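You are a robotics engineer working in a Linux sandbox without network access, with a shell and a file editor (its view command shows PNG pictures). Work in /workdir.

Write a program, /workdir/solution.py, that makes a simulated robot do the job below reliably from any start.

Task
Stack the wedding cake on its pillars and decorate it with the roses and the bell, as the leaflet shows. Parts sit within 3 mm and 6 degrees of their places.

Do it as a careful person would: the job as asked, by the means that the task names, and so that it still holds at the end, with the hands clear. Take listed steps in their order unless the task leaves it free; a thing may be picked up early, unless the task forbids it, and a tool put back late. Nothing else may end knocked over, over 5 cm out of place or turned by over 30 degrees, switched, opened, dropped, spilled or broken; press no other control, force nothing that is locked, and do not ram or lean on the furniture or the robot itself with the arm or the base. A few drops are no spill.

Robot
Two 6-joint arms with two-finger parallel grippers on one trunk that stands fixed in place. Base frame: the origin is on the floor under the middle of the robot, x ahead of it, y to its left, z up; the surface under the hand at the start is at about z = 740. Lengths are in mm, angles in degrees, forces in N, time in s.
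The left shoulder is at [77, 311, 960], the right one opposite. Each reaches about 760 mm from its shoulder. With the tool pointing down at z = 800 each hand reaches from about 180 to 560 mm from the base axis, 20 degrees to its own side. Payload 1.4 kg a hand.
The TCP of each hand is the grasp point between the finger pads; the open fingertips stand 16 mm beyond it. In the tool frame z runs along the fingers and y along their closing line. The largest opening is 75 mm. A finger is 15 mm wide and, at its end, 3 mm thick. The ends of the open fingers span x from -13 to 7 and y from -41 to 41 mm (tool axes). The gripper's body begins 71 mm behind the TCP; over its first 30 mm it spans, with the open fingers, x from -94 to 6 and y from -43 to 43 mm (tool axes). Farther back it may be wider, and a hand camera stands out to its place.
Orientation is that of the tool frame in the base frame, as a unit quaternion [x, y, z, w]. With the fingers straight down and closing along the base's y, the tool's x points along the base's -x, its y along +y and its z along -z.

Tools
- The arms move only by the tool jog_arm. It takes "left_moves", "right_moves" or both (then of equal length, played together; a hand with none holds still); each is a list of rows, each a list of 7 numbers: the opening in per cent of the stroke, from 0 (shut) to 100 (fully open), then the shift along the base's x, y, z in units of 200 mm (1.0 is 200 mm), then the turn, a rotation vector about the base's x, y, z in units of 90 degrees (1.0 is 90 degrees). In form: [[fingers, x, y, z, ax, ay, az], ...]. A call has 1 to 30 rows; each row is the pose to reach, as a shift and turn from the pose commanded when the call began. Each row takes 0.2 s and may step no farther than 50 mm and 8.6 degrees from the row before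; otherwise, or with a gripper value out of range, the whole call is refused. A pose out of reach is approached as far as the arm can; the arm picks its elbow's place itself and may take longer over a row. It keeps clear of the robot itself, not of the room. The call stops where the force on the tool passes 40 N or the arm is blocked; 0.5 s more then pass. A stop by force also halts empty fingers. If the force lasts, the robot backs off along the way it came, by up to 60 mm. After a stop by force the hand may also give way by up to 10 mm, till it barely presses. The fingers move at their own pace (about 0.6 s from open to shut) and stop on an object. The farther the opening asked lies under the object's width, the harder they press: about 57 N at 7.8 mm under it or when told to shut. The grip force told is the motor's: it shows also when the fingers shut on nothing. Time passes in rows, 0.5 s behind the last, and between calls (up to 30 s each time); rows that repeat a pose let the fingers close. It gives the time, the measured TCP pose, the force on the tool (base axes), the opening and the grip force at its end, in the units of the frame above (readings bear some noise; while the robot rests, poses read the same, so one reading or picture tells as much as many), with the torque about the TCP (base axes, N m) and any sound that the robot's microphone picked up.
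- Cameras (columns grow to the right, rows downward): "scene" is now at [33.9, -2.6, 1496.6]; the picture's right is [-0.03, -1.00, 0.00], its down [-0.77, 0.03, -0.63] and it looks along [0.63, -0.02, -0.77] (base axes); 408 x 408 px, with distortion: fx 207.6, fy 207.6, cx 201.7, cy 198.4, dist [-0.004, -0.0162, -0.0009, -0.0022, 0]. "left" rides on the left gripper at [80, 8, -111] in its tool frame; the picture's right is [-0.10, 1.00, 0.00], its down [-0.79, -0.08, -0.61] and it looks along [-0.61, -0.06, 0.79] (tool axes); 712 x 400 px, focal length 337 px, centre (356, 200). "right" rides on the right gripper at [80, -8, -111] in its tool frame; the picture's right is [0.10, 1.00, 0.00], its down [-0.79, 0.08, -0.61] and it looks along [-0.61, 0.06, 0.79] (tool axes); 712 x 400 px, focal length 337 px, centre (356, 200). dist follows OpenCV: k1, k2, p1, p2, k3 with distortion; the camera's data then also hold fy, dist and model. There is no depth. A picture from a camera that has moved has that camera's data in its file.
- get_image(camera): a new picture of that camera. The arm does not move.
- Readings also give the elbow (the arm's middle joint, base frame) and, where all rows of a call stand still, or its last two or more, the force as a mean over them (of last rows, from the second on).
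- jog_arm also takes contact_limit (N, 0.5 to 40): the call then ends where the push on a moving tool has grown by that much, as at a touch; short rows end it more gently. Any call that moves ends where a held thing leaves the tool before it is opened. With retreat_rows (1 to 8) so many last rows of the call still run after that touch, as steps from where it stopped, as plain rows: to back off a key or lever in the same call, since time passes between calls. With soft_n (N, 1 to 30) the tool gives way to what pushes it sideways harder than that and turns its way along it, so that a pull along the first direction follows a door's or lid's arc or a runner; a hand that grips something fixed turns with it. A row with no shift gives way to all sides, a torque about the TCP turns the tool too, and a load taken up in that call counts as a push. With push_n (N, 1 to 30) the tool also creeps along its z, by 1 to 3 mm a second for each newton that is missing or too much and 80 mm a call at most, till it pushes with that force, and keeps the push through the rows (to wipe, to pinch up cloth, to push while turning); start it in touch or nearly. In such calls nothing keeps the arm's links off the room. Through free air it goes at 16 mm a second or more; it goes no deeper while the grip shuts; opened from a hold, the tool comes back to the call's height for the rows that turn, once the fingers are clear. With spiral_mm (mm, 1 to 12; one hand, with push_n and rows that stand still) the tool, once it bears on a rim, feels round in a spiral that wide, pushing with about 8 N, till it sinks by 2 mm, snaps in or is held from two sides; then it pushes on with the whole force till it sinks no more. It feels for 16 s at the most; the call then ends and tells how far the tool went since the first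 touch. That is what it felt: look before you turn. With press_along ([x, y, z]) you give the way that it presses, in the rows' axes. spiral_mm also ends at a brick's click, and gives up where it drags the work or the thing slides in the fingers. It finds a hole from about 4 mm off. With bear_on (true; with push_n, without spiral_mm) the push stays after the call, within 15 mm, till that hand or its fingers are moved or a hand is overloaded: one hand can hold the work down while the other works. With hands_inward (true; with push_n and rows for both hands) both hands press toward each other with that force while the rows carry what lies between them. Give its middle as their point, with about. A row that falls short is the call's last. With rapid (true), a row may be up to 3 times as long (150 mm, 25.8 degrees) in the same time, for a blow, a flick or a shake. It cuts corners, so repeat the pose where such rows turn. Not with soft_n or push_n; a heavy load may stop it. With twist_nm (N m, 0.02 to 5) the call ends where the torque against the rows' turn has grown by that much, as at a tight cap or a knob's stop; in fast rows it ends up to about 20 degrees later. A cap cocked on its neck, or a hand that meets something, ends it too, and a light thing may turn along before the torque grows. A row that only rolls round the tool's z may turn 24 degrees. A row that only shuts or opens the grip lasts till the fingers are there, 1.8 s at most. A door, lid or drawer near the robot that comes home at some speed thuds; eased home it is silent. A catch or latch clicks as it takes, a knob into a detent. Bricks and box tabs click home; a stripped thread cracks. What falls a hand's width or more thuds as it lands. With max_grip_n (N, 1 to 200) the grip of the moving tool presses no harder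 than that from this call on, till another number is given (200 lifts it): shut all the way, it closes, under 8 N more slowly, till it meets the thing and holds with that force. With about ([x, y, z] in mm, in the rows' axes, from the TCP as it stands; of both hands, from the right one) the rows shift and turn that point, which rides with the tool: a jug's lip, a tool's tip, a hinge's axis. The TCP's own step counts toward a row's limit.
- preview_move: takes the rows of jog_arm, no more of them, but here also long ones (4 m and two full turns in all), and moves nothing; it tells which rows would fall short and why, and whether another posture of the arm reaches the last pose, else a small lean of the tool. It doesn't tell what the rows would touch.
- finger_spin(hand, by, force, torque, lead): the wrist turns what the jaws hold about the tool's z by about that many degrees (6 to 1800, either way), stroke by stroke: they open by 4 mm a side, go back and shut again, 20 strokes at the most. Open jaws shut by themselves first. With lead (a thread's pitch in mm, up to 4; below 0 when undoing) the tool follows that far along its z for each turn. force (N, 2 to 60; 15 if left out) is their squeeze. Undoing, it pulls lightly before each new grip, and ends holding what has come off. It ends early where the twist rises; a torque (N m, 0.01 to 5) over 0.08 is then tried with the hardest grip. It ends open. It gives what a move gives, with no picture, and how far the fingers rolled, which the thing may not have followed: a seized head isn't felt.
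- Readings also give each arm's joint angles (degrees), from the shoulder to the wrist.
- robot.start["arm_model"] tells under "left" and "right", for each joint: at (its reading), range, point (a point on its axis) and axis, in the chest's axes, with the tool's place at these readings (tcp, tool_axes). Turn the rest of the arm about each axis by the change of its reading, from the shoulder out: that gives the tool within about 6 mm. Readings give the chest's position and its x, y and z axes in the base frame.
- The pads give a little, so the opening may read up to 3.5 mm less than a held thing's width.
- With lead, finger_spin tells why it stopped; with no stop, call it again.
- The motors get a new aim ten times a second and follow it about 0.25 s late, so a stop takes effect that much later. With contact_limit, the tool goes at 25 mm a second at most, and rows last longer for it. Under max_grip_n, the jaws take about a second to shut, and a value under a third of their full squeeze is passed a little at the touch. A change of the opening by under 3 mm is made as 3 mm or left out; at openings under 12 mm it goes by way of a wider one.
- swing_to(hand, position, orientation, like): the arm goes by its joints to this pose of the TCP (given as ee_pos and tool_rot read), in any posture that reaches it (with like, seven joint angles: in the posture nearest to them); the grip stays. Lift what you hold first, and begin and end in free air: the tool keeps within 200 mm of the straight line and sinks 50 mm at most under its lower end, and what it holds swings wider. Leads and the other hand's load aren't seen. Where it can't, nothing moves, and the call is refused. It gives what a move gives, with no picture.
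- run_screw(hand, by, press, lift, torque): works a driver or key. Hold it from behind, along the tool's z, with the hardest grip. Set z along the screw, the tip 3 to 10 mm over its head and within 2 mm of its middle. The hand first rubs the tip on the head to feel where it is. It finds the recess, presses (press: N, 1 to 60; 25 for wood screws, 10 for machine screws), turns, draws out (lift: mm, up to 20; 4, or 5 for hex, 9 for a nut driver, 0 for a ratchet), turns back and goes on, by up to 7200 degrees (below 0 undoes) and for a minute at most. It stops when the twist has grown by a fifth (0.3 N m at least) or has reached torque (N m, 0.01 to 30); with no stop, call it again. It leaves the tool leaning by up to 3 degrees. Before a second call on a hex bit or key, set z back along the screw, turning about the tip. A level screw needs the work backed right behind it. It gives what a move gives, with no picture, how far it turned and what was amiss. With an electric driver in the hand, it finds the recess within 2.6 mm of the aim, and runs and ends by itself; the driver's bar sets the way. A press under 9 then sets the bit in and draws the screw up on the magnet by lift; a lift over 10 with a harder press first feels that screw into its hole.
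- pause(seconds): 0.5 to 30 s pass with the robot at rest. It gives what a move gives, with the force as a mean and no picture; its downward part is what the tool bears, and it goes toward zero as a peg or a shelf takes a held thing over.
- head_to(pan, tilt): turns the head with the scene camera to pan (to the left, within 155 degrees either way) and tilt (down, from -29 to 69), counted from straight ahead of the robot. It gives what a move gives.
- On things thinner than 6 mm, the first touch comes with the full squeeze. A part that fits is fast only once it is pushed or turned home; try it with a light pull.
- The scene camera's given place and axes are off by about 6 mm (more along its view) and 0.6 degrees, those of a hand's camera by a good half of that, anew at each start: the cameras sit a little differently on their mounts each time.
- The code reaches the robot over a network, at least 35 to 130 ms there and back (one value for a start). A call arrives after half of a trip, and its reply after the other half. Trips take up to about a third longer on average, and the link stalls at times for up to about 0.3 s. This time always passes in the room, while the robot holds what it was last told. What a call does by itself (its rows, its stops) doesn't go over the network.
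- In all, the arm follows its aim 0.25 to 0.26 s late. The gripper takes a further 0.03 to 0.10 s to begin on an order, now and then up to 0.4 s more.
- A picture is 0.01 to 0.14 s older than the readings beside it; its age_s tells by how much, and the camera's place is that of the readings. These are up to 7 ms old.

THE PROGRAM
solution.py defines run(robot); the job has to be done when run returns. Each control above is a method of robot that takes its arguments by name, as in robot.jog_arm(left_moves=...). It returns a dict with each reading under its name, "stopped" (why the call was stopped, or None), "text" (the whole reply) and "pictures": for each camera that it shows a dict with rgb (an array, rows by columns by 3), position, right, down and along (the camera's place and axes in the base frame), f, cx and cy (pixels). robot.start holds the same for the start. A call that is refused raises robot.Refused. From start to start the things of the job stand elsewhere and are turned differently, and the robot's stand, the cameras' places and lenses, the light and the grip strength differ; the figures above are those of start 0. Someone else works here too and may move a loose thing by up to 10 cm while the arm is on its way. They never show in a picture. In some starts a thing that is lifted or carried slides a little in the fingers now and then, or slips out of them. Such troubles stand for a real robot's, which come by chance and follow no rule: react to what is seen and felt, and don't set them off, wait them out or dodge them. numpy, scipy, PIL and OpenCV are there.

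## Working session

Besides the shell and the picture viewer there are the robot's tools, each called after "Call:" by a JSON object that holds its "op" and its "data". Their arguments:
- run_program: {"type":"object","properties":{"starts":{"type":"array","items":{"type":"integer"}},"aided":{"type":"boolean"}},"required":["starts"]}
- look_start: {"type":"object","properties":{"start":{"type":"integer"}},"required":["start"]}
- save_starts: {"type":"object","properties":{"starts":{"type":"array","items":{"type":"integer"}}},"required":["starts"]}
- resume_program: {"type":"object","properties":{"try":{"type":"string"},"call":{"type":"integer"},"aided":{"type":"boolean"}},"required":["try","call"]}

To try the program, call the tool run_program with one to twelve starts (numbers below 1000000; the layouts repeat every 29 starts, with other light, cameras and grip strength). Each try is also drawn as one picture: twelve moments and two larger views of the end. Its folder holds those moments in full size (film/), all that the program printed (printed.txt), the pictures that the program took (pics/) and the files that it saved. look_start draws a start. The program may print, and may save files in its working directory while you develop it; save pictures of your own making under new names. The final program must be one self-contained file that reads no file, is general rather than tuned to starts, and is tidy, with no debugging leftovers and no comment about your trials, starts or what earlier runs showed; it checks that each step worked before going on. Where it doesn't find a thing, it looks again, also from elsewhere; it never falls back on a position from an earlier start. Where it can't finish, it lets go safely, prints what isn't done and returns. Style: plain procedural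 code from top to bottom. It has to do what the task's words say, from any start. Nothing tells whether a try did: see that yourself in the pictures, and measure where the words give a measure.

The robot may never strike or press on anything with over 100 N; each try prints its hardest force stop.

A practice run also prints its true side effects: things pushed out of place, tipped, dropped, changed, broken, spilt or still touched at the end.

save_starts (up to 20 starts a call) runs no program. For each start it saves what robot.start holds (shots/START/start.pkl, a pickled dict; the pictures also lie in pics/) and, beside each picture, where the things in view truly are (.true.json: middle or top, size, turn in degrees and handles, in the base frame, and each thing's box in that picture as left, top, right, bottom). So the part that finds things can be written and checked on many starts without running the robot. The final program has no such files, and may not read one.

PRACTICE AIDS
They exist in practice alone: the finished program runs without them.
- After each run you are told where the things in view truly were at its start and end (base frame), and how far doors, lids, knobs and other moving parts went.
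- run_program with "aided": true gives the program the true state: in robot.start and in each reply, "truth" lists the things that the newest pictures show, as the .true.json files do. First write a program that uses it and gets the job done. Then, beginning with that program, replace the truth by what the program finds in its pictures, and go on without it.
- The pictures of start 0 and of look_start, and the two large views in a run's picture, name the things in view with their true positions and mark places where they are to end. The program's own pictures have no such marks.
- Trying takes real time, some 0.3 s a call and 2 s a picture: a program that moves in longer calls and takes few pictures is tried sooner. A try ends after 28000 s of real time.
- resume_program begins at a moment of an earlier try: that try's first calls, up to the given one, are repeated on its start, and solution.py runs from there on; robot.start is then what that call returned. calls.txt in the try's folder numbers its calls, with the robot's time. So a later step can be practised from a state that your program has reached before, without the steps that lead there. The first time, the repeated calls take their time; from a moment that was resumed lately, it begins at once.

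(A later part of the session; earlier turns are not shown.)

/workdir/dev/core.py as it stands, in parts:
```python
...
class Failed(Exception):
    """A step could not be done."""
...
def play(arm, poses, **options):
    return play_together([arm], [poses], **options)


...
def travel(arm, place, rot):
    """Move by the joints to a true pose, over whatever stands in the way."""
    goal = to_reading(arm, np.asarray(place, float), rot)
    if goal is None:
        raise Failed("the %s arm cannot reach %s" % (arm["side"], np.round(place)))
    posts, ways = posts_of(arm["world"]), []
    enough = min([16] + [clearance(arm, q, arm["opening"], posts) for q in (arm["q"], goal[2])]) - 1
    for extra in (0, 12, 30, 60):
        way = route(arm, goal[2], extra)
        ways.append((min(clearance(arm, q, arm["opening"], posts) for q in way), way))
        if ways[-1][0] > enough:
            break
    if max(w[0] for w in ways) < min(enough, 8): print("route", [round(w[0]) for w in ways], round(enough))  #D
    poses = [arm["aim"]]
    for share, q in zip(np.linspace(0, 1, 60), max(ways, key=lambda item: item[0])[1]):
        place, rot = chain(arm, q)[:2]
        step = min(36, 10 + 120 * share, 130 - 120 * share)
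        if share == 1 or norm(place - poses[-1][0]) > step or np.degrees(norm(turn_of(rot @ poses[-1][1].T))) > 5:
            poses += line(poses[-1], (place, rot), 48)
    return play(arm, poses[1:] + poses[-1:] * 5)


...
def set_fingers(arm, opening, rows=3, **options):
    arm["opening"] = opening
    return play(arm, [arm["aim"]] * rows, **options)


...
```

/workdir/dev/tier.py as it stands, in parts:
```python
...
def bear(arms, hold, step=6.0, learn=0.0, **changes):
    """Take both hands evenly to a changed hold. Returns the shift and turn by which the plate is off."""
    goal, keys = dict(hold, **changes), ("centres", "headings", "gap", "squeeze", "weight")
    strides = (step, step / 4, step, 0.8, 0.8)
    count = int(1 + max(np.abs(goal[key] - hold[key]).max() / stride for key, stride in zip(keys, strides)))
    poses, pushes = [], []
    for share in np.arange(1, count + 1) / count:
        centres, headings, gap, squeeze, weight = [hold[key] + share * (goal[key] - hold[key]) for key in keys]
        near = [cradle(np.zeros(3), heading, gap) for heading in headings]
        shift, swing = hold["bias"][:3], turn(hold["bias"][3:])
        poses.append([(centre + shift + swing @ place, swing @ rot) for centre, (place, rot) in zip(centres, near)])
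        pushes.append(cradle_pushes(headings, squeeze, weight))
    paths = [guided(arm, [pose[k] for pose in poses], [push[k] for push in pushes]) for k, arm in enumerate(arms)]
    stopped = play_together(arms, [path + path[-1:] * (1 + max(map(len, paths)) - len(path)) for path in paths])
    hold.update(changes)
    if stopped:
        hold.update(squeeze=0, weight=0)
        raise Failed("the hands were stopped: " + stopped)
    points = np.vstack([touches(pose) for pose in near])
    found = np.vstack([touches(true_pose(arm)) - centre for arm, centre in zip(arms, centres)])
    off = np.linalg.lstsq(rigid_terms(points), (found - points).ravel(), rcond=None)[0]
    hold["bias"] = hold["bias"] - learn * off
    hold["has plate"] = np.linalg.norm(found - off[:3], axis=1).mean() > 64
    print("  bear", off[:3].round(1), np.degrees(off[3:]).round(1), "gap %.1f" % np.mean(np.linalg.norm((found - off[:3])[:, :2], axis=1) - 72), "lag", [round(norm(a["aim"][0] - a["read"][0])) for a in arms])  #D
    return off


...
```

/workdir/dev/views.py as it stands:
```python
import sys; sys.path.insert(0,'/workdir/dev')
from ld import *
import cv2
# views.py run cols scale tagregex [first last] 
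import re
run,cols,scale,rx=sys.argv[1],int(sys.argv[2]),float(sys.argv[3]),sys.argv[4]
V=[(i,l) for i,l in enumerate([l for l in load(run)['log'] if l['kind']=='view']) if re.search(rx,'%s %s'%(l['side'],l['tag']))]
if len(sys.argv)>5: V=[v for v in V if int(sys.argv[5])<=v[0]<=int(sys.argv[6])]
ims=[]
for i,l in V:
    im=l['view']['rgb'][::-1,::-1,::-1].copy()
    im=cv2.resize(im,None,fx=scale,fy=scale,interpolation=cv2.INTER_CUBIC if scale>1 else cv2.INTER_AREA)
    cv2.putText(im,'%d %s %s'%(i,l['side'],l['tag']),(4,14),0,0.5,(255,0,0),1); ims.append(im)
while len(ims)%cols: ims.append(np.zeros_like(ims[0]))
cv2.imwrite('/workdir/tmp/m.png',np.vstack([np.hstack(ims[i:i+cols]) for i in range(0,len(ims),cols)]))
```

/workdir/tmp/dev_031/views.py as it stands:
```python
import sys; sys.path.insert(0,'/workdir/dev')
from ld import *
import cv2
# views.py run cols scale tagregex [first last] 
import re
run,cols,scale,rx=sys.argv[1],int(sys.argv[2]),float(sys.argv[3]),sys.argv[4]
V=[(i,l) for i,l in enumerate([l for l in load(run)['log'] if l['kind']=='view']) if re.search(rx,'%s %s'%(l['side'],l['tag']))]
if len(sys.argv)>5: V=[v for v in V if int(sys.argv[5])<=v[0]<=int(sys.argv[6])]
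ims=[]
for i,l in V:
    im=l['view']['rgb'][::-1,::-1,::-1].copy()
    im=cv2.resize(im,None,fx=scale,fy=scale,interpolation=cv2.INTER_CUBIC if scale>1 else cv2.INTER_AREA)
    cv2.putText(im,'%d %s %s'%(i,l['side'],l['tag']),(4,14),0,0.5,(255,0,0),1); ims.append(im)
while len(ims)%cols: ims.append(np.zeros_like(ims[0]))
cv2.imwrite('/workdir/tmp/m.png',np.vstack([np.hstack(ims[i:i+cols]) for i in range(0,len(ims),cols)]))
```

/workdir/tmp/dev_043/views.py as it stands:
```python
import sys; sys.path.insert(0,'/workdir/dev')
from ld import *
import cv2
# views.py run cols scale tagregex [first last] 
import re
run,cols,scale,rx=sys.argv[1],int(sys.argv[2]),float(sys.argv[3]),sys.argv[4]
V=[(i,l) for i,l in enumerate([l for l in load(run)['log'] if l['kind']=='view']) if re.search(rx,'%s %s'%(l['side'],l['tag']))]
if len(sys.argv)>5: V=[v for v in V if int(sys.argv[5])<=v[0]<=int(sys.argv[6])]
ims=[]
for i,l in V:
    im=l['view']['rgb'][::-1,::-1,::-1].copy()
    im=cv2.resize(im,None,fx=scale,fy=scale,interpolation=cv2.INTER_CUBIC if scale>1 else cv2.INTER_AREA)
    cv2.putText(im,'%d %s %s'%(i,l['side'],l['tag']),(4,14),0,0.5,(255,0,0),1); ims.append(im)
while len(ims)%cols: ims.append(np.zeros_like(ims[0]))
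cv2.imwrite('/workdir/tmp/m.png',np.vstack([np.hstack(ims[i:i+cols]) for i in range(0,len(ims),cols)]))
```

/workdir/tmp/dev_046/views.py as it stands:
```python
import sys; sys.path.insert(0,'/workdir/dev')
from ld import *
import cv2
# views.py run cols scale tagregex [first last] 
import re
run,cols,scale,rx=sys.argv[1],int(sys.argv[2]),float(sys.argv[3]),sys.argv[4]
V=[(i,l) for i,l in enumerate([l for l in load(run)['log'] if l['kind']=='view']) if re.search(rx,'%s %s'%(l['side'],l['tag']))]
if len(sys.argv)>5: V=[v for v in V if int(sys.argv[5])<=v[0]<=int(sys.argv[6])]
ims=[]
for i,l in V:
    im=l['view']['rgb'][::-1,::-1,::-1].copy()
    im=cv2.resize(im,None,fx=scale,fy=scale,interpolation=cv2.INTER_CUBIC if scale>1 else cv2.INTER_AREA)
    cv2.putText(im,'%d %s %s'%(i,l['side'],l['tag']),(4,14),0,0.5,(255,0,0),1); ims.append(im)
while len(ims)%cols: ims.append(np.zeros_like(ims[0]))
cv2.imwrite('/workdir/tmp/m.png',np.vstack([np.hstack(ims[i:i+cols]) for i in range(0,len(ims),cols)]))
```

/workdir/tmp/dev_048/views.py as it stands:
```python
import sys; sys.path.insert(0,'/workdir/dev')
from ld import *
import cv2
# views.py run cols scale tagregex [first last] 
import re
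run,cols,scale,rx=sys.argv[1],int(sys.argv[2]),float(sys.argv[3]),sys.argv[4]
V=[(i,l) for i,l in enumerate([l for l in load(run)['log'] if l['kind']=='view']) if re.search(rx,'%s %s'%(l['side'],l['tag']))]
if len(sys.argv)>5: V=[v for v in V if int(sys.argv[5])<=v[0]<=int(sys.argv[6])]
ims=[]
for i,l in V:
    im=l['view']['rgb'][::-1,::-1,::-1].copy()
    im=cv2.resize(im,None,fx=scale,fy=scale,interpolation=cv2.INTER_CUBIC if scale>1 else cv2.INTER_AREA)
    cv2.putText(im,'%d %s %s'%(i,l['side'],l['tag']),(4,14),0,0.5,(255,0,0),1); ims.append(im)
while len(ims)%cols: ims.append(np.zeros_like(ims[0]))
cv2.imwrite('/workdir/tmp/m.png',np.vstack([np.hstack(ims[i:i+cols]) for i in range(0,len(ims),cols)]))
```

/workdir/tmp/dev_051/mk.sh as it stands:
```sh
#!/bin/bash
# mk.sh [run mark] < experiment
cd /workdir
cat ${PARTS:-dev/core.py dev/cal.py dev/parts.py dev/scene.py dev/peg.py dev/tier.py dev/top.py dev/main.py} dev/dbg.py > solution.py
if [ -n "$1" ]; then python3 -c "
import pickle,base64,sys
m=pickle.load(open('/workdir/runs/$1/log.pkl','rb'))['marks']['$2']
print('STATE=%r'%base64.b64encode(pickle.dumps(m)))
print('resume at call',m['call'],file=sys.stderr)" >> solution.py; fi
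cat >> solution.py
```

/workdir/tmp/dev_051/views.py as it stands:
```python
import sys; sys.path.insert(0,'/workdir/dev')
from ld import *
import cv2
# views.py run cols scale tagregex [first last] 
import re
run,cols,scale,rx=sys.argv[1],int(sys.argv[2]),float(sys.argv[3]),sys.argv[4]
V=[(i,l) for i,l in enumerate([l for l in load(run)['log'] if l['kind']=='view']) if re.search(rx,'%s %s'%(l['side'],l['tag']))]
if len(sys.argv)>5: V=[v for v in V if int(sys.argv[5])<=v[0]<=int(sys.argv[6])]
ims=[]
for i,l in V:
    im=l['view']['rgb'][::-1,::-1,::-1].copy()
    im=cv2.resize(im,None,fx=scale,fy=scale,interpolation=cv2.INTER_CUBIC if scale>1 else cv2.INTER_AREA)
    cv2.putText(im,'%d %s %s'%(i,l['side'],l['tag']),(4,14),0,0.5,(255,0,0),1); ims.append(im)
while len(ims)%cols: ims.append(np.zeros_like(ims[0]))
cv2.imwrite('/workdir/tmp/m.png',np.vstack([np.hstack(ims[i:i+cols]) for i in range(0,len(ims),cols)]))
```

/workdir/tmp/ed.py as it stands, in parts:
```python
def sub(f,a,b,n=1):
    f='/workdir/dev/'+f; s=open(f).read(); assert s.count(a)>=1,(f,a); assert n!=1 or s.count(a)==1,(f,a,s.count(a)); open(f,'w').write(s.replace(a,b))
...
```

```bash
cd /workdir; python3 - <<'E'
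exec(open('/workdir/tmp/ed.py').read())
sub('core.py','''    return play(arm, poses[1:] + poses[-1:] * 5)
''','''    stopped = play(arm, poses[1:] + poses[-1:] * 5)
    if stopped:
        raise Failed("the %s arm did not get through (%s)" % (arm["side"], stopped))
''')
sub('core.py','    return play(arm, [arm["aim"]] * rows, **options)','    play(arm, [arm["aim"]] * rows, **options)')
sub('tier.py','raise Failed("the hands were stopped: " + stopped)','raise Failed("the hands did not get through (%s)" % stopped)')
E
(timeout 500 python3 tmp/kin.py 5:0 13:1 > tmp/k0.txt 2>&1 &  timeout 500 python3 tmp/kin.py 17:0 6:0 > tmp/k1.txt 2>&1; wait); cut -c1-250 tmp/k0.txt tmp/k1.txt; dev/mk.sh < /dev/null
```

```text
5:0 2.5/45 2.5/39 2.5/33 2.5/30 2.5/6 2.5/6 2.5/6 2.5/6 2.5/6 2.5/6 2.5/33 2.5/27 2.5/24 2.5/21 2.5/33 | 12.8 ['plant', 'decorate'] 91 2986
     cradle ((1.902308250547506), array([-90.,  42.]), (2.0), (7.902308250547506))
13:1 2.5/39 2.5/33 2.5/30 2.5/21 2.5/21 2.5/30 2.5/6 2.5/6 2.5/6 2.5/6 2.5/42 2.5/39 2.5/39 2.5/33 2.5/36 | 13.8 ['plant', 'decorate'] 120 3213
     cradle ((9.5), array([-86.,  90.]), (-1.8778910712577428), (10.0))
17:0 2.5/36 2.5/33 2.5/33 2.5/33 2.5/24 2.2/18 2.5/6 2.5/6 2.5/6 2.5/6 2.5/42 2.5/39 2.5/36 2.5/33 2.5/33 | 14.9 ['plant', 'decorate'] 129 2985
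     cradle ((7.0), array([-86.,  70.]), (-12.0), (10.0))
6:0 0.9/57 2.5/39 2.5/33 2.5/27 2.5/12 2.5/6 2.5/6 2.5/6 2.5/6 2.5/6 2.5/39 2.5/30 2.5/24 2.5/21 2.5/33 | 12.5 ['plant', 'decorate'] 101 2938
     cradle ((-1.8774585780882944), array([-86.,  50.]), (57.0), (9.622541421911706))
```

Call:
{"op": "run_program", "data": {"starts": [58,59,60,61,62,64,68,69,70,71,75,76]}}

```text
start 58: the program ran to its end; ended at 955 s after 469 calls; force stops 0; side effects: none; picture: runs/052_start58/film.png
truly, at the start (base frame, mm): bottom tier middle [407.0, -27.0, 778.0], turned -91.0 degrees; middle tier middle [357.0, 212.0, 773.0], turned -93.0 degrees; top tier middle [365.0, -219.0, 768.0], turned -110.0 degrees; bell topper middle [486.0, -406.0, 778.0], turned -105.0 degrees; tall pillar middle [593.0, 307.0, 793.0], turned -83.0 degrees; short pillar middle [539.0, 300.0, 788.0], turned -83.0 degrees; tall pillar middle [599.0, 255.0, 793.0], turned -83.0 degrees; short pillar middle [546.0, 248.0, 788.0], turned -83.0 degrees; tall pillar middle [606.0, 204.0, 793.0], turned -83.0 degrees; short pillar middle [552.0, 197.0, 788.0], turned -83.0 degrees; tall pillar middle [612.0, 152.0, 793.0], turned -83.0 degrees; short pillar middle [559.0, 145.0, 788.0], turned -83.0 degrees; rose pick middle [575.0, -306.0, 770.0], turned -105.0 degrees; rose pick middle [502.0, -348.0, 770.0], turned -105.0 degrees; rose pick middle [533.0, -232.0, 770.0], turned -105.0 degrees; rose pick middle [560.0, -364.0, 770.0], turned -105.0 degrees
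truly, at the end (base frame, mm): bottom tier middle [407.0, -27.0, 778.0], turned -91.0 degrees; middle tier middle [408.0, -26.0, 888.0], turned -92.0 degrees; top tier middle [407.0, -26.0, 967.0], turned -92.0 degrees; bell topper middle [407.0, -27.0, 1003.0], turned -53.0 degrees; tall pillar middle [375.0, 7.0, 820.0], turned -129.0 degrees; short pillar middle [387.0, -5.0, 919.0], turned -93.0 degrees; tall pillar middle [374.0, -58.0, 820.0], turned -136.0 degrees; short pillar middle [386.0, -47.0, 919.0], turned -120.0 degrees; short pillar middle [430.0, -5.0, 919.0], turned -110.0 degrees; tall pillar middle [439.0, -60.0, 820.0], turned -100.0 degrees; short pillar middle [428.0, -48.0, 919.0], turned -111.0 degrees; rose pick middle [395.0, 52.0, 817.0], turned -60.0 degrees; rose pick middle [352.0, -85.0, 817.0], turned -55.0 degrees; rose pick middle [330.0, -48.0, 817.0], turned -106.0 degrees; rose pick middle [330.0, -4.0, 817.0], turned -123.0 degrees; rose pick middle [355.0, 34.0, 817.0], turned -134.0 degrees

start 59: the program ran to its end; ended at 993 s after 470 calls; force stops 0; side effects: none; picture: runs/052_start59/film.png
truly, at the start (base frame, mm): bottom tier middle [429.0, -33.0, 778.0], turned -94.0 degrees; middle tier middle [351.0, 221.0, 773.0], turned -116.0 degrees; top tier middle [338.0, -293.0, 768.0], turned -72.0 degrees; bell topper middle [502.0, -408.0, 778.0], turned -75.0 degrees; tall pillar middle [618.0, 303.0, 793.0], turned -98.0 degrees; short pillar middle [564.0, 310.0, 788.0], turned -98.0 degrees; tall pillar middle [611.0, 251.0, 793.0], turned -98.0 degrees; short pillar middle [557.0, 259.0, 788.0], turned -98.0 degrees; tall pillar middle [604.0, 200.0, 793.0], turned -98.0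 degrees; short pillar middle [551.0, 207.0, 788.0], turned -98.0 degrees; tall pillar middle [597.0, 148.0, 793.0], turned -98.0 degrees; short pillar middle [544.0, 156.0, 788.0], turned -98.0 degrees; rose pick middle [486.0, -350.0, 770.0], turned -75.0 degrees; rose pick middle [455.0, -234.0, 770.0], turned -75.0 degrees; rose pick middle [544.0, -335.0, 770.0], turned -75.0 degrees; rose pick middle [513.0, -219.0, 770.0], turned -75.0 degrees
truly, at the end (base frame, mm): bottom tier middle [429.0, -33.0, 778.0], turned -94.0 degrees; middle tier middle [431.0, -32.0, 888.0], turned -94.0 degrees; top tier middle [431.0, -32.0, 967.0], turned -94.0 degrees; bell topper middle [431.0, -31.0, 1003.0], turned -25.0 degrees; tall pillar middle [460.0, -67.0, 820.0], turned -116.0 degrees; short pillar middle [451.0, -54.0, 919.0], turned -140.0 degrees; tall pillar middle [396.0, -62.0, 820.0], turned -139.0 degrees; short pillar middle [408.0, -52.0, 919.0], turned -137.0 degrees; tall pillar middle [400.0, 2.0, 820.0], turned -108.0 degrees; short pillar middle [411.0, -9.0, 919.0], turned -120.0 degrees; short pillar middle [454.0, -12.0, 919.0], turned -119.0 degrees; rose pick middle [420.0, 47.0, 817.0], turned -33.0 degrees; rose pick middle [372.0, -88.0, 817.0], turned -23.0 degrees; rose pick middle [352.0, -49.0, 817.0], turned -79.0 degrees; rose pick middle [354.0, -6.0, 817.0], turned -39.0 degrees; rose pick middle [379.0, 30.0, 817.0], turned -111.0 degrees

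start 60: the program ran to its end; ended at 254 s after 143 calls; force stops 0; side effects: none; picture: runs/052_start60/film.png
truly, at the start (base frame, mm): bottom tier middle [386.0, -53.0, 778.0], turned -96.0 degrees; middle tier middle [417.0, 221.0, 773.0], turned -65.0 degrees; top tier middle [300.0, -270.0, 768.0], turned -53.0 degrees; bell topper middle [467.0, -411.0, 778.0], turned -91.0 degrees; tall pillar middle [631.0, 276.0, 793.0], turned -88.0 degrees; short pillar middle [577.0, 275.0, 788.0], turned -88.0 degrees; tall pillar middle [632.0, 224.0, 793.0], turned -88.0 degrees; short pillar middle [578.0, 223.0, 788.0], turned -88.0 degrees; tall pillar middle [633.0, 172.0, 793.0], turned -88.0 degrees; short pillar middle [579.0, 171.0, 788.0], turned -88.0 degrees; tall pillar middle [635.0, 120.0, 793.0], turned -88.0 degrees; short pillar middle [581.0, 119.0, 788.0], turned -88.0 degrees; rose pick middle [529.0, -292.0, 770.0], turned -91.0 degrees; rose pick middle [468.0, -351.0, 770.0], turned -91.0 degrees; rose pick middle [470.0, -231.0, 770.0], turned -91.0 degrees; rose pick middle [528.0, -352.0, 770.0], turned -91.0 degrees
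truly, at the end (base frame, mm): bottom tier middle [386.0, -53.0, 778.0], turned -96.0 degrees; middle tier middle [417.0, 221.0, 773.0], turned -65.0 degrees; top tier middle [300.0, -270.0, 768.0], turned -53.0 degrees; bell topper middle [467.0, -411.0, 778.0], turned -91.0 degrees; tall pillar middle [631.0, 276.0, 793.0], turned -88.0 degrees; short pillar middle [577.0, 275.0, 788.0], turned -88.0 degrees; tall pillar middle [632.0, 224.0, 793.0], turned -88.0 degrees; short pillar middle [578.0, 223.0, 788.0], turned -88.0 degrees; tall pillar middle [633.0, 172.0, 793.0], turned -88.0 degrees; short pillar middle [579.0, 171.0, 788.0], turned -88.0 degrees; tall pillar middle [635.0, 120.0, 793.0], turned -88.0 degrees; short pillar middle [581.0, 119.0, 788.0], turned -88.0 degrees; rose pick middle [529.0, -292.0, 770.0], turned -91.0 degrees; rose pick middle [468.0, -351.0, 770.0], turned -91.0 degrees; rose pick middle [470.0, -231.0, 770.0], turned -91.0 degrees; rose pick middle [528.0, -352.0, 770.0], turned -91.0 degrees
Stopped, as the cake was not found. Not done: tall pillars, roses, middle tier, short pillars, top tier, bell.

start 61: the program ran to its end; ended at 945 s after 468 calls; force stops 0; side effects: none; picture: runs/052_start61/film.png
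truly, at the start (base frame, mm): bottom tier middle [409.0, -49.0, 778.0], turned -83.0 degrees; middle tier middle [334.0, 208.0, 773.0], turned -83.0 degrees; top tier middle [331.0, -278.0, 768.0], turned -78.0 degrees; bell topper middle [463.0, -401.0, 778.0], turned -110.0 degrees; tall pillar middle [559.0, 290.0, 793.0], turned -97.0 degrees; short pillar middle [506.0, 296.0, 788.0], turned -97.0 degrees; tall pillar middle [552.0, 238.0, 793.0], turned -97.0 degrees; short pillar middle [499.0, 245.0, 788.0], turned -97.0 degrees; tall pillar middle [546.0, 186.0, 793.0], turned -97.0 degrees; short pillar middle [492.0, 193.0, 788.0], turned -97.0 degrees; tall pillar middle [539.0, 135.0, 793.0], turned -97.0 degrees; short pillar middle [486.0, 142.0, 788.0], turned -97.0 degrees; rose pick middle [561.0, -309.0, 770.0], turned -110.0 degrees; rose pick middle [484.0, -345.0, 770.0], turned -110.0 degrees; rose pick middle [525.0, -232.0, 770.0], turned -110.0 degrees; rose pick middle [540.0, -365.0, 770.0], turned -110.0 degrees
truly, at the end (base frame, mm): bottom tier middle [409.0, -49.0, 778.0], turned -83.0 degrees; middle tier middle [410.0, -49.0, 888.0], turned -83.0 degrees; top tier middle [410.0, -51.0, 967.0], turned -83.0 degrees; bell topper middle [410.0, -51.0, 1003.0], turned -59.0 degrees; tall pillar middle [381.0, -85.0, 820.0], turned -157.0 degrees; short pillar middle [391.0, -74.0, 919.0], turned -146.0 degrees; tall pillar middle [373.0, -21.0, 820.0], turned -128.0 degrees; short pillar middle [386.0, -32.0, 919.0], turned -135.0 degrees; short pillar middle [428.0, -26.0, 919.0], turned -126.0 degrees; tall pillar middle [446.0, -77.0, 820.0], turned -119.0 degrees; short pillar middle [433.0, -68.0, 919.0], turned -119.0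 degrees; rose pick middle [386.0, 27.0, 817.0], turned -15.0 degrees; rose pick middle [363.0, -115.0, 817.0], turned -49.0 degrees; rose pick middle [335.0, -81.0, 817.0], turned -103.0 degrees; rose pick middle [331.0, -36.0, 817.0], turned -58.0 degrees; rose pick middle [349.0, 3.0, 817.0], turned -8.0 degrees

start 62: the program ran to its end; ended at 1001 s after 470 calls; force stops 0; side effects: none; picture: runs/052_start62/film.png
truly, at the start (base frame, mm): bottom tier middle [469.0, -54.0, 778.0], turned -102.0 degrees; middle tier middle [364.0, 216.0, 773.0], turned -78.0 degrees; top tier middle [340.0, -287.0, 768.0], turned -91.0 degrees; bell topper middle [474.0, -428.0, 778.0], turned -81.0 degrees; tall pillar middle [574.0, 303.0, 793.0], turned -53.0 degrees; short pillar middle [531.0, 271.0, 788.0], turned -53.0 degrees; tall pillar middle [606.0, 262.0, 793.0], turned -53.0 degrees; short pillar middle [563.0, 229.0, 788.0], turned -53.0 degrees; tall pillar middle [637.0, 220.0, 793.0], turned -53.0 degrees; short pillar middle [594.0, 188.0, 788.0], turned -53.0 degrees; tall pillar middle [669.0, 179.0, 793.0], turned -53.0 degrees; short pillar middle [626.0, 146.0, 788.0], turned -53.0 degrees; rose pick middle [516.0, -300.0, 770.0], turned -81.0 degrees; rose pick middle [465.0, -368.0, 770.0], turned -81.0 degrees; rose pick middle [447.0, -250.0, 770.0], turned -81.0 degrees; rose pick middle [525.0, -359.0, 770.0], turned -81.0 degrees
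truly, at the end (base frame, mm): bottom tier middle [469.0, -54.0, 778.0], turned -102.0 degrees; middle tier middle [470.0, -53.0, 888.0], turned -102.0 degrees; top tier middle [469.0, -53.0, 967.0], turned -102.0 degrees; bell topper middle [469.0, -53.0, 1003.0], turned -32.0 degrees; tall pillar middle [444.0, -15.0, 820.0], turned -91.0 degrees; short pillar middle [454.0, -28.0, 919.0], turned -90.0 degrees; tall pillar middle [431.0, -78.0, 820.0], turned -94.0 degrees; short pillar middle [445.0, -69.0, 919.0], turned -88.0 degrees; short pillar middle [495.0, -37.0, 919.0], turned -81.0 degrees; tall pillar middle [495.0, -92.0, 820.0], turned -77.0 degrees; short pillar middle [486.0, -78.0, 919.0], turned -80.0 degrees; rose pick middle [472.0, 26.0, 817.0], turned -54.0 degrees; rose pick middle [404.0, -101.0, 817.0], turned -42.0 degrees; rose pick middle [389.0, -60.0, 817.0], turned -100.0 degrees; rose pick middle [399.0, -16.0, 817.0], turned -58.0 degrees; rose pick middle [430.0, 16.0, 817.0], turned 0.0 degrees

start 64: the program ran to its end; ended at 936 s after 464 calls; force stops 0; side effects: none; picture: runs/052_start64/film.png
truly, at the start (base frame, mm): bottom tier middle [387.0, -44.0, 778.0], turned -98.0 degrees; middle tier middle [428.0, 225.0, 773.0], turned -65.0 degrees; top tier middle [348.0, -274.0, 768.0], turned -73.0 degrees; bell topper middle [469.0, -437.0, 778.0], turned -96.0 degrees; tall pillar middle [620.0, 266.0, 793.0], turned -63.0 degrees; short pillar middle [572.0, 242.0, 788.0], turned -63.0 degrees; tall pillar middle [643.0, 220.0, 793.0], turned -63.0 degrees; short pillar middle [595.0, 195.0, 788.0], turned -63.0 degrees; tall pillar middle [666.0, 173.0, 793.0], turned -63.0 degrees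; short pillar middle [618.0, 149.0, 788.0], turned -63.0 degrees; tall pillar middle [690.0, 127.0, 793.0], turned -63.0 degrees; short pillar middle [641.0, 102.0, 788.0], turned -63.0 degrees; rose pick middle [475.0, -378.0, 770.0], turned -96.0 degrees; rose pick middle [489.0, -258.0, 770.0], turned -96.0 degrees; rose pick middle [535.0, -384.0, 770.0], turned -96.0 degrees; rose pick middle [549.0, -265.0, 770.0], turned -96.0 degrees
truly, at the end (base frame, mm): bottom tier middle [387.0, -44.0, 778.0], turned -98.0 degrees; middle tier middle [388.0, -44.0, 888.0], turned -98.0 degrees; top tier middle [388.0, -43.0, 967.0], turned -98.0 degrees; bell topper middle [388.0, -44.0, 1003.0], turned -39.0 degrees; short pillar middle [371.0, -20.0, 919.0], turned -83.0 degrees; tall pillar middle [351.0, -71.0, 820.0], turned -98.0 degrees; short pillar middle [364.0, -62.0, 919.0], turned -103.0 degrees; short pillar middle [413.0, -25.0, 919.0], turned -91.0 degrees; tall pillar middle [415.0, -81.0, 820.0], turned -82.0 degrees; short pillar middle [406.0, -67.0, 919.0], turned -89.0 degrees; rose pick middle [385.0, 36.0, 817.0], turned -59.0 degrees; rose pick middle [325.0, -94.0, 817.0], turned -47.0 degrees; rose pick middle [308.0, -55.0, 817.0], turned -105.0 degrees; rose pick middle [314.0, -11.0, 817.0], turned -61.0 degrees; rose pick middle [342.0, 23.0, 817.0], turned 44.0 degrees; rose pick middle [362.0, -119.0, 817.0], turned -75.0 degrees

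start 68: the program ran to its end; ended at 1026 s after 500 calls; force stops 0; side effects: none; picture: runs/052_start68/film.png
truly, at the start (base frame, mm): bottom tier middle [463.0, -36.0, 778.0], turned -88.0 degrees; middle tier middle [338.0, 216.0, 773.0], turned -103.0 degrees; top tier middle [387.0, -247.0, 768.0], turned -92.0 degrees; bell topper middle [538.0, -452.0, 778.0], turned -78.0 degrees; tall pillar middle [534.0, 310.0, 793.0], turned -60.0 degrees; short pillar middle [488.0, 283.0, 788.0], turned -60.0 degrees; tall pillar middle [560.0, 265.0, 793.0], turned -60.0 degrees; short pillar middle [514.0, 238.0, 788.0], turned -60.0 degrees; tall pillar middle [587.0, 220.0, 793.0], turned -60.0 degrees; short pillar middle [540.0, 193.0, 788.0], turned -60.0 degrees; tall pillar middle [613.0, 175.0, 793.0], turned -60.0 degrees; short pillar middle [566.0, 148.0, 788.0], turned -60.0 degrees; rose pick middle [502.0, -275.0, 770.0], turned -78.0 degrees; rose pick middle [560.0, -263.0, 770.0], turned -78.0 degrees; rose rack middle [549.0, -357.0, 755.0], turned -78.0 degrees; pillar rack middle [550.0, 229.0, 765.0], turned -60.0 degrees
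truly, at the end (base frame, mm): bottom tier middle [464.0, -36.0, 778.0], turned -88.0 degrees; middle tier middle [465.0, -36.0, 888.0], turned -88.0 degrees; top tier middle [464.0, -36.0, 967.0], turned -88.0 degrees; bell topper middle [463.0, -37.0, 1003.0], turned -26.0 degrees; tall pillar middle [430.0, -4.0, 820.0], turned -106.0 degrees; short pillar middle [442.0, -16.0, 919.0], turned -102.0 degrees; tall pillar middle [433.0, -69.0, 820.0], turned -103.0 degrees; short pillar middle [444.0, -58.0, 919.0], turned -97.0 degrees; short pillar middle [485.0, -14.0, 919.0], turned -85.0 degrees; tall pillar middle [498.0, -67.0, 820.0], turned -87.0 degrees; short pillar middle [486.0, -56.0, 919.0], turned -84.0 degrees; rose pick middle [447.0, 42.0, 817.0], turned -33.0 degrees; rose pick middle [412.0, -98.0, 817.0], turned -23.0 degrees; rose pick middle [387.0, -61.0, 817.0], turned -67.0 degrees; rose pick middle [386.0, -17.0, 817.0], turned -28.0 degrees; rose pick middle [408.0, 21.0, 817.0], turned 22.0 degrees

start 69: the program ran to its end; ended at 988 s after 470 calls; force stops 0; side effects: none; picture: runs/052_start69/film.png
truly, at the start (base frame, mm): bottom tier middle [467.0, -54.0, 778.0], turned -90.0 degrees; middle tier middle [308.0, 188.0, 773.0], turned -101.0 degrees; top tier middle [296.0, -276.0, 768.0], turned -91.0 degrees; bell topper middle [519.0, -462.0, 778.0], turned -72.0 degrees; tall pillar middle [541.0, 288.0, 793.0], turned -88.0 degrees; short pillar middle [487.0, 286.0, 788.0], turned -88.0 degrees; tall pillar middle [543.0, 236.0, 793.0], turned -88.0 degrees; short pillar middle [489.0, 234.0, 788.0], turned -88.0 degrees; tall pillar middle [545.0, 184.0, 793.0], turned -88.0 degrees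; short pillar middle [491.0, 182.0, 788.0], turned -88.0 degrees; tall pillar middle [547.0, 132.0, 793.0], turned -88.0 degrees; short pillar middle [493.0, 130.0, 788.0], turned -88.0 degrees; rose pick middle [539.0, -329.0, 770.0], turned -72.0 degrees; rose pick middle [501.0, -405.0, 770.0], turned -72.0 degrees; rose pick middle [464.0, -291.0, 770.0], turned -72.0 degrees; rose pick middle [558.0, -386.0, 770.0], turned -72.0 degrees
truly, at the end (base frame, mm): bottom tier middle [467.0, -54.0, 778.0], turned -90.0 degrees; middle tier middle [468.0, -54.0, 888.0], turned -90.0 degrees; top tier middle [468.0, -54.0, 967.0], turned -90.0 degrees; bell topper middle [468.0, -54.0, 1003.0], turned -21.0 degrees; tall pillar middle [435.0, -22.0, 820.0], turned -135.0 degrees; short pillar middle [447.0, -33.0, 919.0], turned -126.0 degrees; tall pillar middle [435.0, -86.0, 820.0], turned -93.0 degrees; short pillar middle [447.0, -75.0, 919.0], turned -121.0 degrees; short pillar middle [490.0, -33.0, 919.0], turned -124.0 degrees; tall pillar middle [500.0, -87.0, 820.0], turned -158.0 degrees; short pillar middle [489.0, -75.0, 919.0], turned -119.0 degrees; rose pick middle [453.0, 25.0, 817.0], turned -29.0 degrees; rose pick middle [413.0, -113.0, 817.0], turned -125.0 degrees; rose pick middle [390.0, -76.0, 817.0], turned -63.0 degrees; rose pick middle [390.0, -32.0, 817.0], turned -23.0 degrees; rose pick middle [413.0, 5.0, 817.0], turned 4.0 degrees

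start 70: the program ran to its end; ended at 948 s after 470 calls; force stops 0; side effects: none; picture: runs/052_start70/film.png
truly, at the start (base frame, mm): bottom tier middle [430.0, -57.0, 778.0], turned -84.0 degrees; middle tier middle [365.0, 235.0, 773.0], turned -77.0 degrees; top tier middle [296.0, -253.0, 768.0], turned -89.0 degrees; bell topper middle [495.0, -422.0, 778.0], turned -77.0 degrees; tall pillar middle [617.0, 284.0, 793.0], turned -107.0 degrees; short pillar middle [566.0, 300.0, 788.0], turned -107.0 degrees; tall pillar middle [602.0, 234.0, 793.0], turned -107.0 degrees; short pillar middle [550.0, 250.0, 788.0], turned -107.0 degrees; tall pillar middle [586.0, 185.0, 793.0], turned -107.0 degrees; short pillar middle [535.0, 201.0, 788.0], turned -107.0 degrees; tall pillar middle [571.0, 135.0, 793.0], turned -107.0 degrees; short pillar middle [519.0, 151.0, 788.0], turned -107.0 degrees; rose pick middle [527.0, -292.0, 770.0], turned -77.0 degrees; rose pick middle [482.0, -364.0, 770.0], turned -77.0 degrees; rose pick middle [455.0, -247.0, 770.0], turned -77.0 degrees; rose pick middle [540.0, -350.0, 770.0], turned -77.0 degrees
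truly, at the end (base frame, mm): bottom tier middle [430.0, -57.0, 778.0], turned -84.0 degrees; middle tier middle [431.0, -56.0, 888.0], turned -84.0 degrees; top tier middle [430.0, -57.0, 967.0], turned -84.0 degrees; bell topper middle [430.0, -57.0, 1003.0], turned -29.0 degrees; tall pillar middle [466.0, -86.0, 820.0], turned -173.0 degrees; short pillar middle [454.0, -75.0, 919.0], turned -149.0 degrees; tall pillar middle [402.0, -93.0, 820.0], turned -127.0 degrees; short pillar middle [412.0, -80.0, 919.0], turned -150.0 degrees; short pillar middle [450.0, -33.0, 919.0], turned -138.0 degrees; tall pillar middle [394.0, -28.0, 820.0], turned -129.0 degrees; short pillar middle [408.0, -38.0, 919.0], turned -134.0 degrees; rose pick middle [408.0, 19.0, 817.0], turned -35.0 degrees; rose pick middle [383.0, -123.0, 817.0], turned -17.0 degrees; rose pick middle [356.0, -88.0, 817.0], turned -73.0 degrees; rose pick middle [351.0, -44.0, 817.0], turned -29.0 degrees; rose pick middle [371.0, -4.0, 817.0], turned -138.0 degrees

start 71: the program ran to its end; ended at 998 s after 476 calls; force stops 0; side effects: none; picture: runs/052_start71/film.png
truly, at the start (base frame, mm): bottom tier middle [471.0, -42.0, 778.0], turned -93.0 degrees; middle tier middle [331.0, 224.0, 773.0], turned -94.0 degrees; top tier middle [381.0, -277.0, 768.0], turned -88.0 degrees; bell topper middle [476.0, -409.0, 778.0], turned -91.0 degrees; tall pillar middle [556.0, 339.0, 793.0], turned -84.0 degrees; short pillar middle [502.0, 333.0, 788.0], turned -84.0 degrees; tall pillar middle [561.0, 287.0, 793.0], turned -84.0 degrees; short pillar middle [507.0, 281.0, 788.0], turned -84.0 degrees; tall pillar middle [567.0, 235.0, 793.0], turned -84.0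 degrees; short pillar middle [513.0, 230.0, 788.0], turned -84.0 degrees; tall pillar middle [572.0, 184.0, 793.0], turned -84.0 degrees; short pillar middle [519.0, 178.0, 788.0], turned -84.0 degrees; rose pick middle [539.0, -290.0, 770.0], turned -91.0 degrees; rose pick middle [477.0, -349.0, 770.0], turned -91.0 degrees; rose pick middle [480.0, -229.0, 770.0], turned -91.0 degrees; rose pick middle [537.0, -350.0, 770.0], turned -91.0 degrees
truly, at the end (base frame, mm): bottom tier middle [471.0, -42.0, 778.0], turned -93.0 degrees; middle tier middle [472.0, -42.0, 888.0], turned -94.0 degrees; top tier middle [472.0, -42.0, 967.0], turned -94.0 degrees; bell topper middle [471.0, -43.0, 1003.0], turned -45.0 degrees; tall pillar middle [441.0, -7.0, 820.0], turned -138.0 degrees; short pillar middle [452.0, -20.0, 919.0], turned -131.0 degrees; tall pillar middle [437.0, -73.0, 820.0], turned -126.0 degrees; short pillar middle [449.0, -62.0, 919.0], turned -123.0 degrees; short pillar middle [495.0, -22.0, 919.0], turned -112.0 degrees; tall pillar middle [502.0, -76.0, 820.0], turned -78.0 degrees; short pillar middle [491.0, -64.0, 919.0], turned -117.0 degrees; rose pick middle [460.0, 37.0, 817.0], turned -53.0 degrees; rose pick middle [414.0, -99.0, 817.0], turned -43.0 degrees; rose pick middle [393.0, -61.0, 817.0], turned -104.0 degrees; rose pick middle [395.0, -16.0, 817.0], turned -45.0 degrees; rose pick middle [420.0, 20.0, 817.0], turned -119.0 degrees

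start 75: the program ran to its end; ended at 977 s after 470 calls; force stops 0; side effects: none; picture: runs/052_start75/film.png
truly, at the start (base frame, mm): bottom tier middle [471.0, -53.0, 778.0], turned -103.0 degrees; middle tier middle [398.0, 191.0, 773.0], turned -91.0 degrees; top tier middle [313.0, -269.0, 768.0], turned -93.0 degrees; bell topper middle [462.0, -458.0, 778.0], turned -95.0 degrees; tall pillar middle [652.0, 292.0, 793.0], turned -102.0 degrees; short pillar middle [599.0, 303.0, 788.0], turned -102.0 degrees; tall pillar middle [641.0, 241.0, 793.0], turned -102.0 degrees; short pillar middle [588.0, 253.0, 788.0], turned -102.0 degrees; tall pillar middle [630.0, 190.0, 793.0], turned -102.0 degrees; short pillar middle [577.0, 202.0, 788.0], turned -102.0 degrees; tall pillar middle [619.0, 140.0, 793.0], turned -102.0 degrees; short pillar middle [566.0, 151.0, 788.0], turned -102.0 degrees; rose pick middle [532.0, -344.0, 770.0], turned -95.0 degrees; rose pick middle [467.0, -398.0, 770.0], turned -95.0 degrees; rose pick middle [478.0, -279.0, 770.0], turned -95.0 degrees; rose pick middle [527.0, -403.0, 770.0], turned -95.0 degrees
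truly, at the end (base frame, mm): bottom tier middle [471.0, -53.0, 778.0], turned -103.0 degrees; middle tier middle [472.0, -53.0, 888.0], turned -103.0 degrees; top tier middle [471.0, -53.0, 967.0], turned -102.0 degrees; bell topper middle [471.0, -52.0, 1003.0], turned -42.0 degrees; tall pillar middle [496.0, -91.0, 820.0], turned -168.0 degrees; short pillar middle [488.0, -78.0, 919.0], turned -146.0 degrees; short pillar middle [497.0, -37.0, 919.0], turned -137.0 degrees; tall pillar middle [447.0, -13.0, 820.0], turned -119.0 degrees; short pillar middle [456.0, -27.0, 919.0], turned -131.0 degrees; tall pillar middle [433.0, -77.0, 820.0], turned -118.0 degrees; short pillar middle [446.0, -68.0, 919.0], turned -130.0 degrees; rose pick middle [475.0, 27.0, 817.0], turned -63.0 degrees; rose pick middle [406.0, -99.0, 817.0], turned -50.0 degrees; rose pick middle [392.0, -56.0, 817.0], turned -109.0 degrees; rose pick middle [402.0, -14.0, 817.0], turned -65.0 degrees; rose pick middle [432.0, 17.0, 817.0], turned -129.0 degrees

start 76: the program ran to its end; ended at 972 s after 481 calls; force stops 0; side effects: none; picture: runs/052_start76/film.png
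truly, at the start (base frame, mm): bottom tier middle [394.0, -63.0, 778.0], turned -91.0 degrees; middle tier middle [342.0, 216.0, 773.0], turned -57.0 degrees; top tier middle [340.0, -280.0, 768.0], turned -106.0 degrees; bell topper middle [504.0, -454.0, 778.0], turned -72.0 degrees; tall pillar middle [633.0, 268.0, 793.0], turned -71.0 degrees; short pillar middle [582.0, 251.0, 788.0], turned -71.0 degrees; tall pillar middle [651.0, 219.0, 793.0], turned -71.0 degrees; short pillar middle [600.0, 202.0, 788.0], turned -71.0 degrees; tall pillar middle [668.0, 170.0, 793.0], turned -71.0 degrees; short pillar middle [617.0, 152.0, 788.0], turned -71.0 degrees; tall pillar middle [685.0, 121.0, 793.0], turned -71.0 degrees; short pillar middle [634.0, 103.0, 788.0], turned -71.0 degrees; rose pick middle [524.0, -322.0, 770.0], turned -72.0 degrees; rose pick middle [485.0, -397.0, 770.0], turned -72.0 degrees; rose pick middle [449.0, -283.0, 770.0], turned -72.0 degrees; rose pick middle [543.0, -379.0, 770.0], turned -72.0 degrees
truly, at the end (base frame, mm): bottom tier middle [394.0, -63.0, 778.0], turned -91.0 degrees; middle tier middle [395.0, -62.0, 888.0], turned -91.0 degrees; top tier middle [394.0, -62.0, 967.0], turned -91.0 degrees; bell topper middle [394.0, -61.0, 1003.0], turned -19.0 degrees; tall pillar middle [362.0, -29.0, 820.0], turned -106.0 degrees; short pillar middle [374.0, -41.0, 919.0], turned -114.0 degrees; short pillar middle [416.0, -41.0, 919.0], turned -105.0 degrees; tall pillar middle [361.0, -94.0, 820.0], turned -106.0 degrees; short pillar middle [373.0, -84.0, 919.0], turned -107.0 degrees; tall pillar middle [426.0, -95.0, 820.0], turned -129.0 degrees; short pillar middle [415.0, -84.0, 919.0], turned -100.0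 degrees; rose pick middle [382.0, 16.0, 817.0], turned 7.0 degrees; rose pick middle [339.0, -121.0, 817.0], turned -27.0 degrees; rose pick middle [316.0, -84.0, 817.0], turned -70.0 degrees; rose pick middle [318.0, -39.0, 817.0], turned -29.0 degrees; rose pick middle [342.0, -2.0, 817.0], turned 78.0 degrees
```

```bash
cd /workdir; grep -v "  tiers" runs/052_start60/dbg.txt | cut -c1-200; for r in runs/052_*; do echo $r $(grep -c "^plan" $r/dbg.txt) $(grep -c "start.*touch" $r/dbg.txt) "$(grep -E '^(cal|bad|few)' $r/dbg.txt | cut -c1-130)"; done; python3 dev/views.py 052_start60 3 0.66 calibrate 0 11
```

```text
TEXT 2 
head {'bottom': array([381.06, -38.28]), 'middle': array([412.89, 235.74]), 'top': array([ 297.61, -256.34])}
few [(0, 10), (0, 10), (0, 10), (0, 9), (0, 9), (1, 7), (1, 8), (1, 8)]
head {'bottom': array([380.91, -38.79]), 'middle': array([412.78, 235.47]), 'top': array([ 297.84, -256.17])}
few [(0, 10), (0, 10), (0, 10), (0, 9), (0, 9), (1, 7), (1, 8), (1, 8)]
head {'bottom': array([380.91, -38.79]), 'middle': array([412.89, 235.74]), 'top': array([ 297.61, -256.34])}
few [(0, 10), (0, 10), (0, 10), (0, 9), (0, 9), (1, 7), (1, 8), (1, 8)]
head {'bottom': array([379.93, -39.69]), 'middle': array([410.26, 233.5 ]), 'top': array([ 296.56, -257.08])}
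few [(0, 10), (0, 10), (0, 10), (0, 9), (0, 9), (1, 7), (1, 8), (1, 8)]
head {'bottom': array([383.66, -38.4 ]), 'middle': array([414.78, 236.02]), 'top': array([ 299.93, -256.1 ])}
few [(0, 10), (0, 10), (0, 10), (0, 9), (0, 9), (1, 7), (1, 8), (1, 8)]
Stopped, as the cake was not found. Not done: tall pillars, roses, middle tier, short pillars, top tier, bell.
MARK stopped 141
runs/052_start58 15 16 cal [(0, 10), (0, 9), (0, 9), (0, 10), (0, 9), (1, 10), (1, 8), (1, 9), (1, 10), (1, 9)] 11.543390614539838 [410.13 -26.03  -0.9 ]
runs/052_start59 15 16 cal [(0, 9), (0, 9), (0, 9), (0, 10), (0, 9), (1, 10), (1, 7), (1, 9), (1, 10), (1, 9)] 13.169881532697023 [436.45 -34.29  -3.73] 
runs/052_start60 0 0 few [(0, 10), (0, 10), (0, 10), (0, 9), (0, 9), (1, 7), (1, 8), (1, 8)]
few [(0, 10), (0, 10), (0, 10), (0, 9), (0, 9), (1, 7), (1, 8), (1, 8)]
few [(0, 10), (0, 10), (0, 10), (0, 9), (0, 9), (1, 7), (1, 8), (1, 8)]
few [(0, 10), (0, 10), (0, 10), (0, 9), (0, 9), (1, 7), (1, 8), (1, 8)]
few [(0, 10), (0, 10), (0, 10), (0, 9), (0, 9), (1, 7), (1, 8), (1, 8)]
runs/052_start61 15 15 cal [(0, 9), (0, 8), (0, 9), (0, 10), (0, 9), (1, 9), (1, 9), (1, 9), (1, 10), (1, 9)] 15.050801075178459 [401.93 -54.17   6.4 ] 
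runs/052_start62 15 16 cal [(0, 10), (0, 9), (0, 9), (0, 8), (0, 10), (1, 9), (1, 10), (1, 10), (1, 10), (1, 9)] 12.794412696138442 [473.15 -53.95 -12.1 
runs/052_start64 15 15 cal [(0, 10), (0, 10), (0, 9), (0, 10), (0, 9), (1, 9), (1, 5), (1, 9), (1, 8), (1, 9)] 22.88977320878138 [381.39 -38.02  -7.46] 
runs/052_start68 15 17 cal [(0, 9), (0, 6), (0, 9), (0, 8), (0, 9), (1, 8), (1, 6), (1, 9), (1, 9), (1, 9)] 25.59685267587826 [455.11 -33.22   2.09] 
runs/052_start69 15 16 cal [(0, 9), (0, 7), (0, 9), (0, 10), (0, 9), (1, 10), (1, 8), (1, 10), (1, 10), (1, 9)] 33.0653322018278 [476.57 -63.03  -1.14] 
runs/052_start70 15 16 cal [(0, 10), (0, 10), (0, 10), (0, 10), (0, 9), (1, 9), (1, 7), (1, 8), (1, 10), (1, 9)] 19.08564680039668 [435.38 -53.65   6.3 ]
runs/052_start71 15 17 cal [(0, 10), (0, 10), (0, 9), (0, 9), (0, 9), (1, 9), (1, 9), (1, 9), (1, 10), (1, 9)] 21.328236400082087 [474.37 -33.29  -1.59] 
runs/052_start75 15 16 cal [(0, 10), (0, 9), (0, 10), (0, 9), (0, 9), (1, 9), (1, 9), (1, 9), (1, 9), (1, 9)] 20.335976991438777 [469.73 -50.09 -13.02] 
runs/052_start76 16 16 cal [(0, 9), (0, 8), (0, 10), (0, 10), (0, 9), (1, 9), (1, 8), (1, 9), (1, 10), (1, 9)] 12.068837173403157 [390.7  -65.55  -1.39] 
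```

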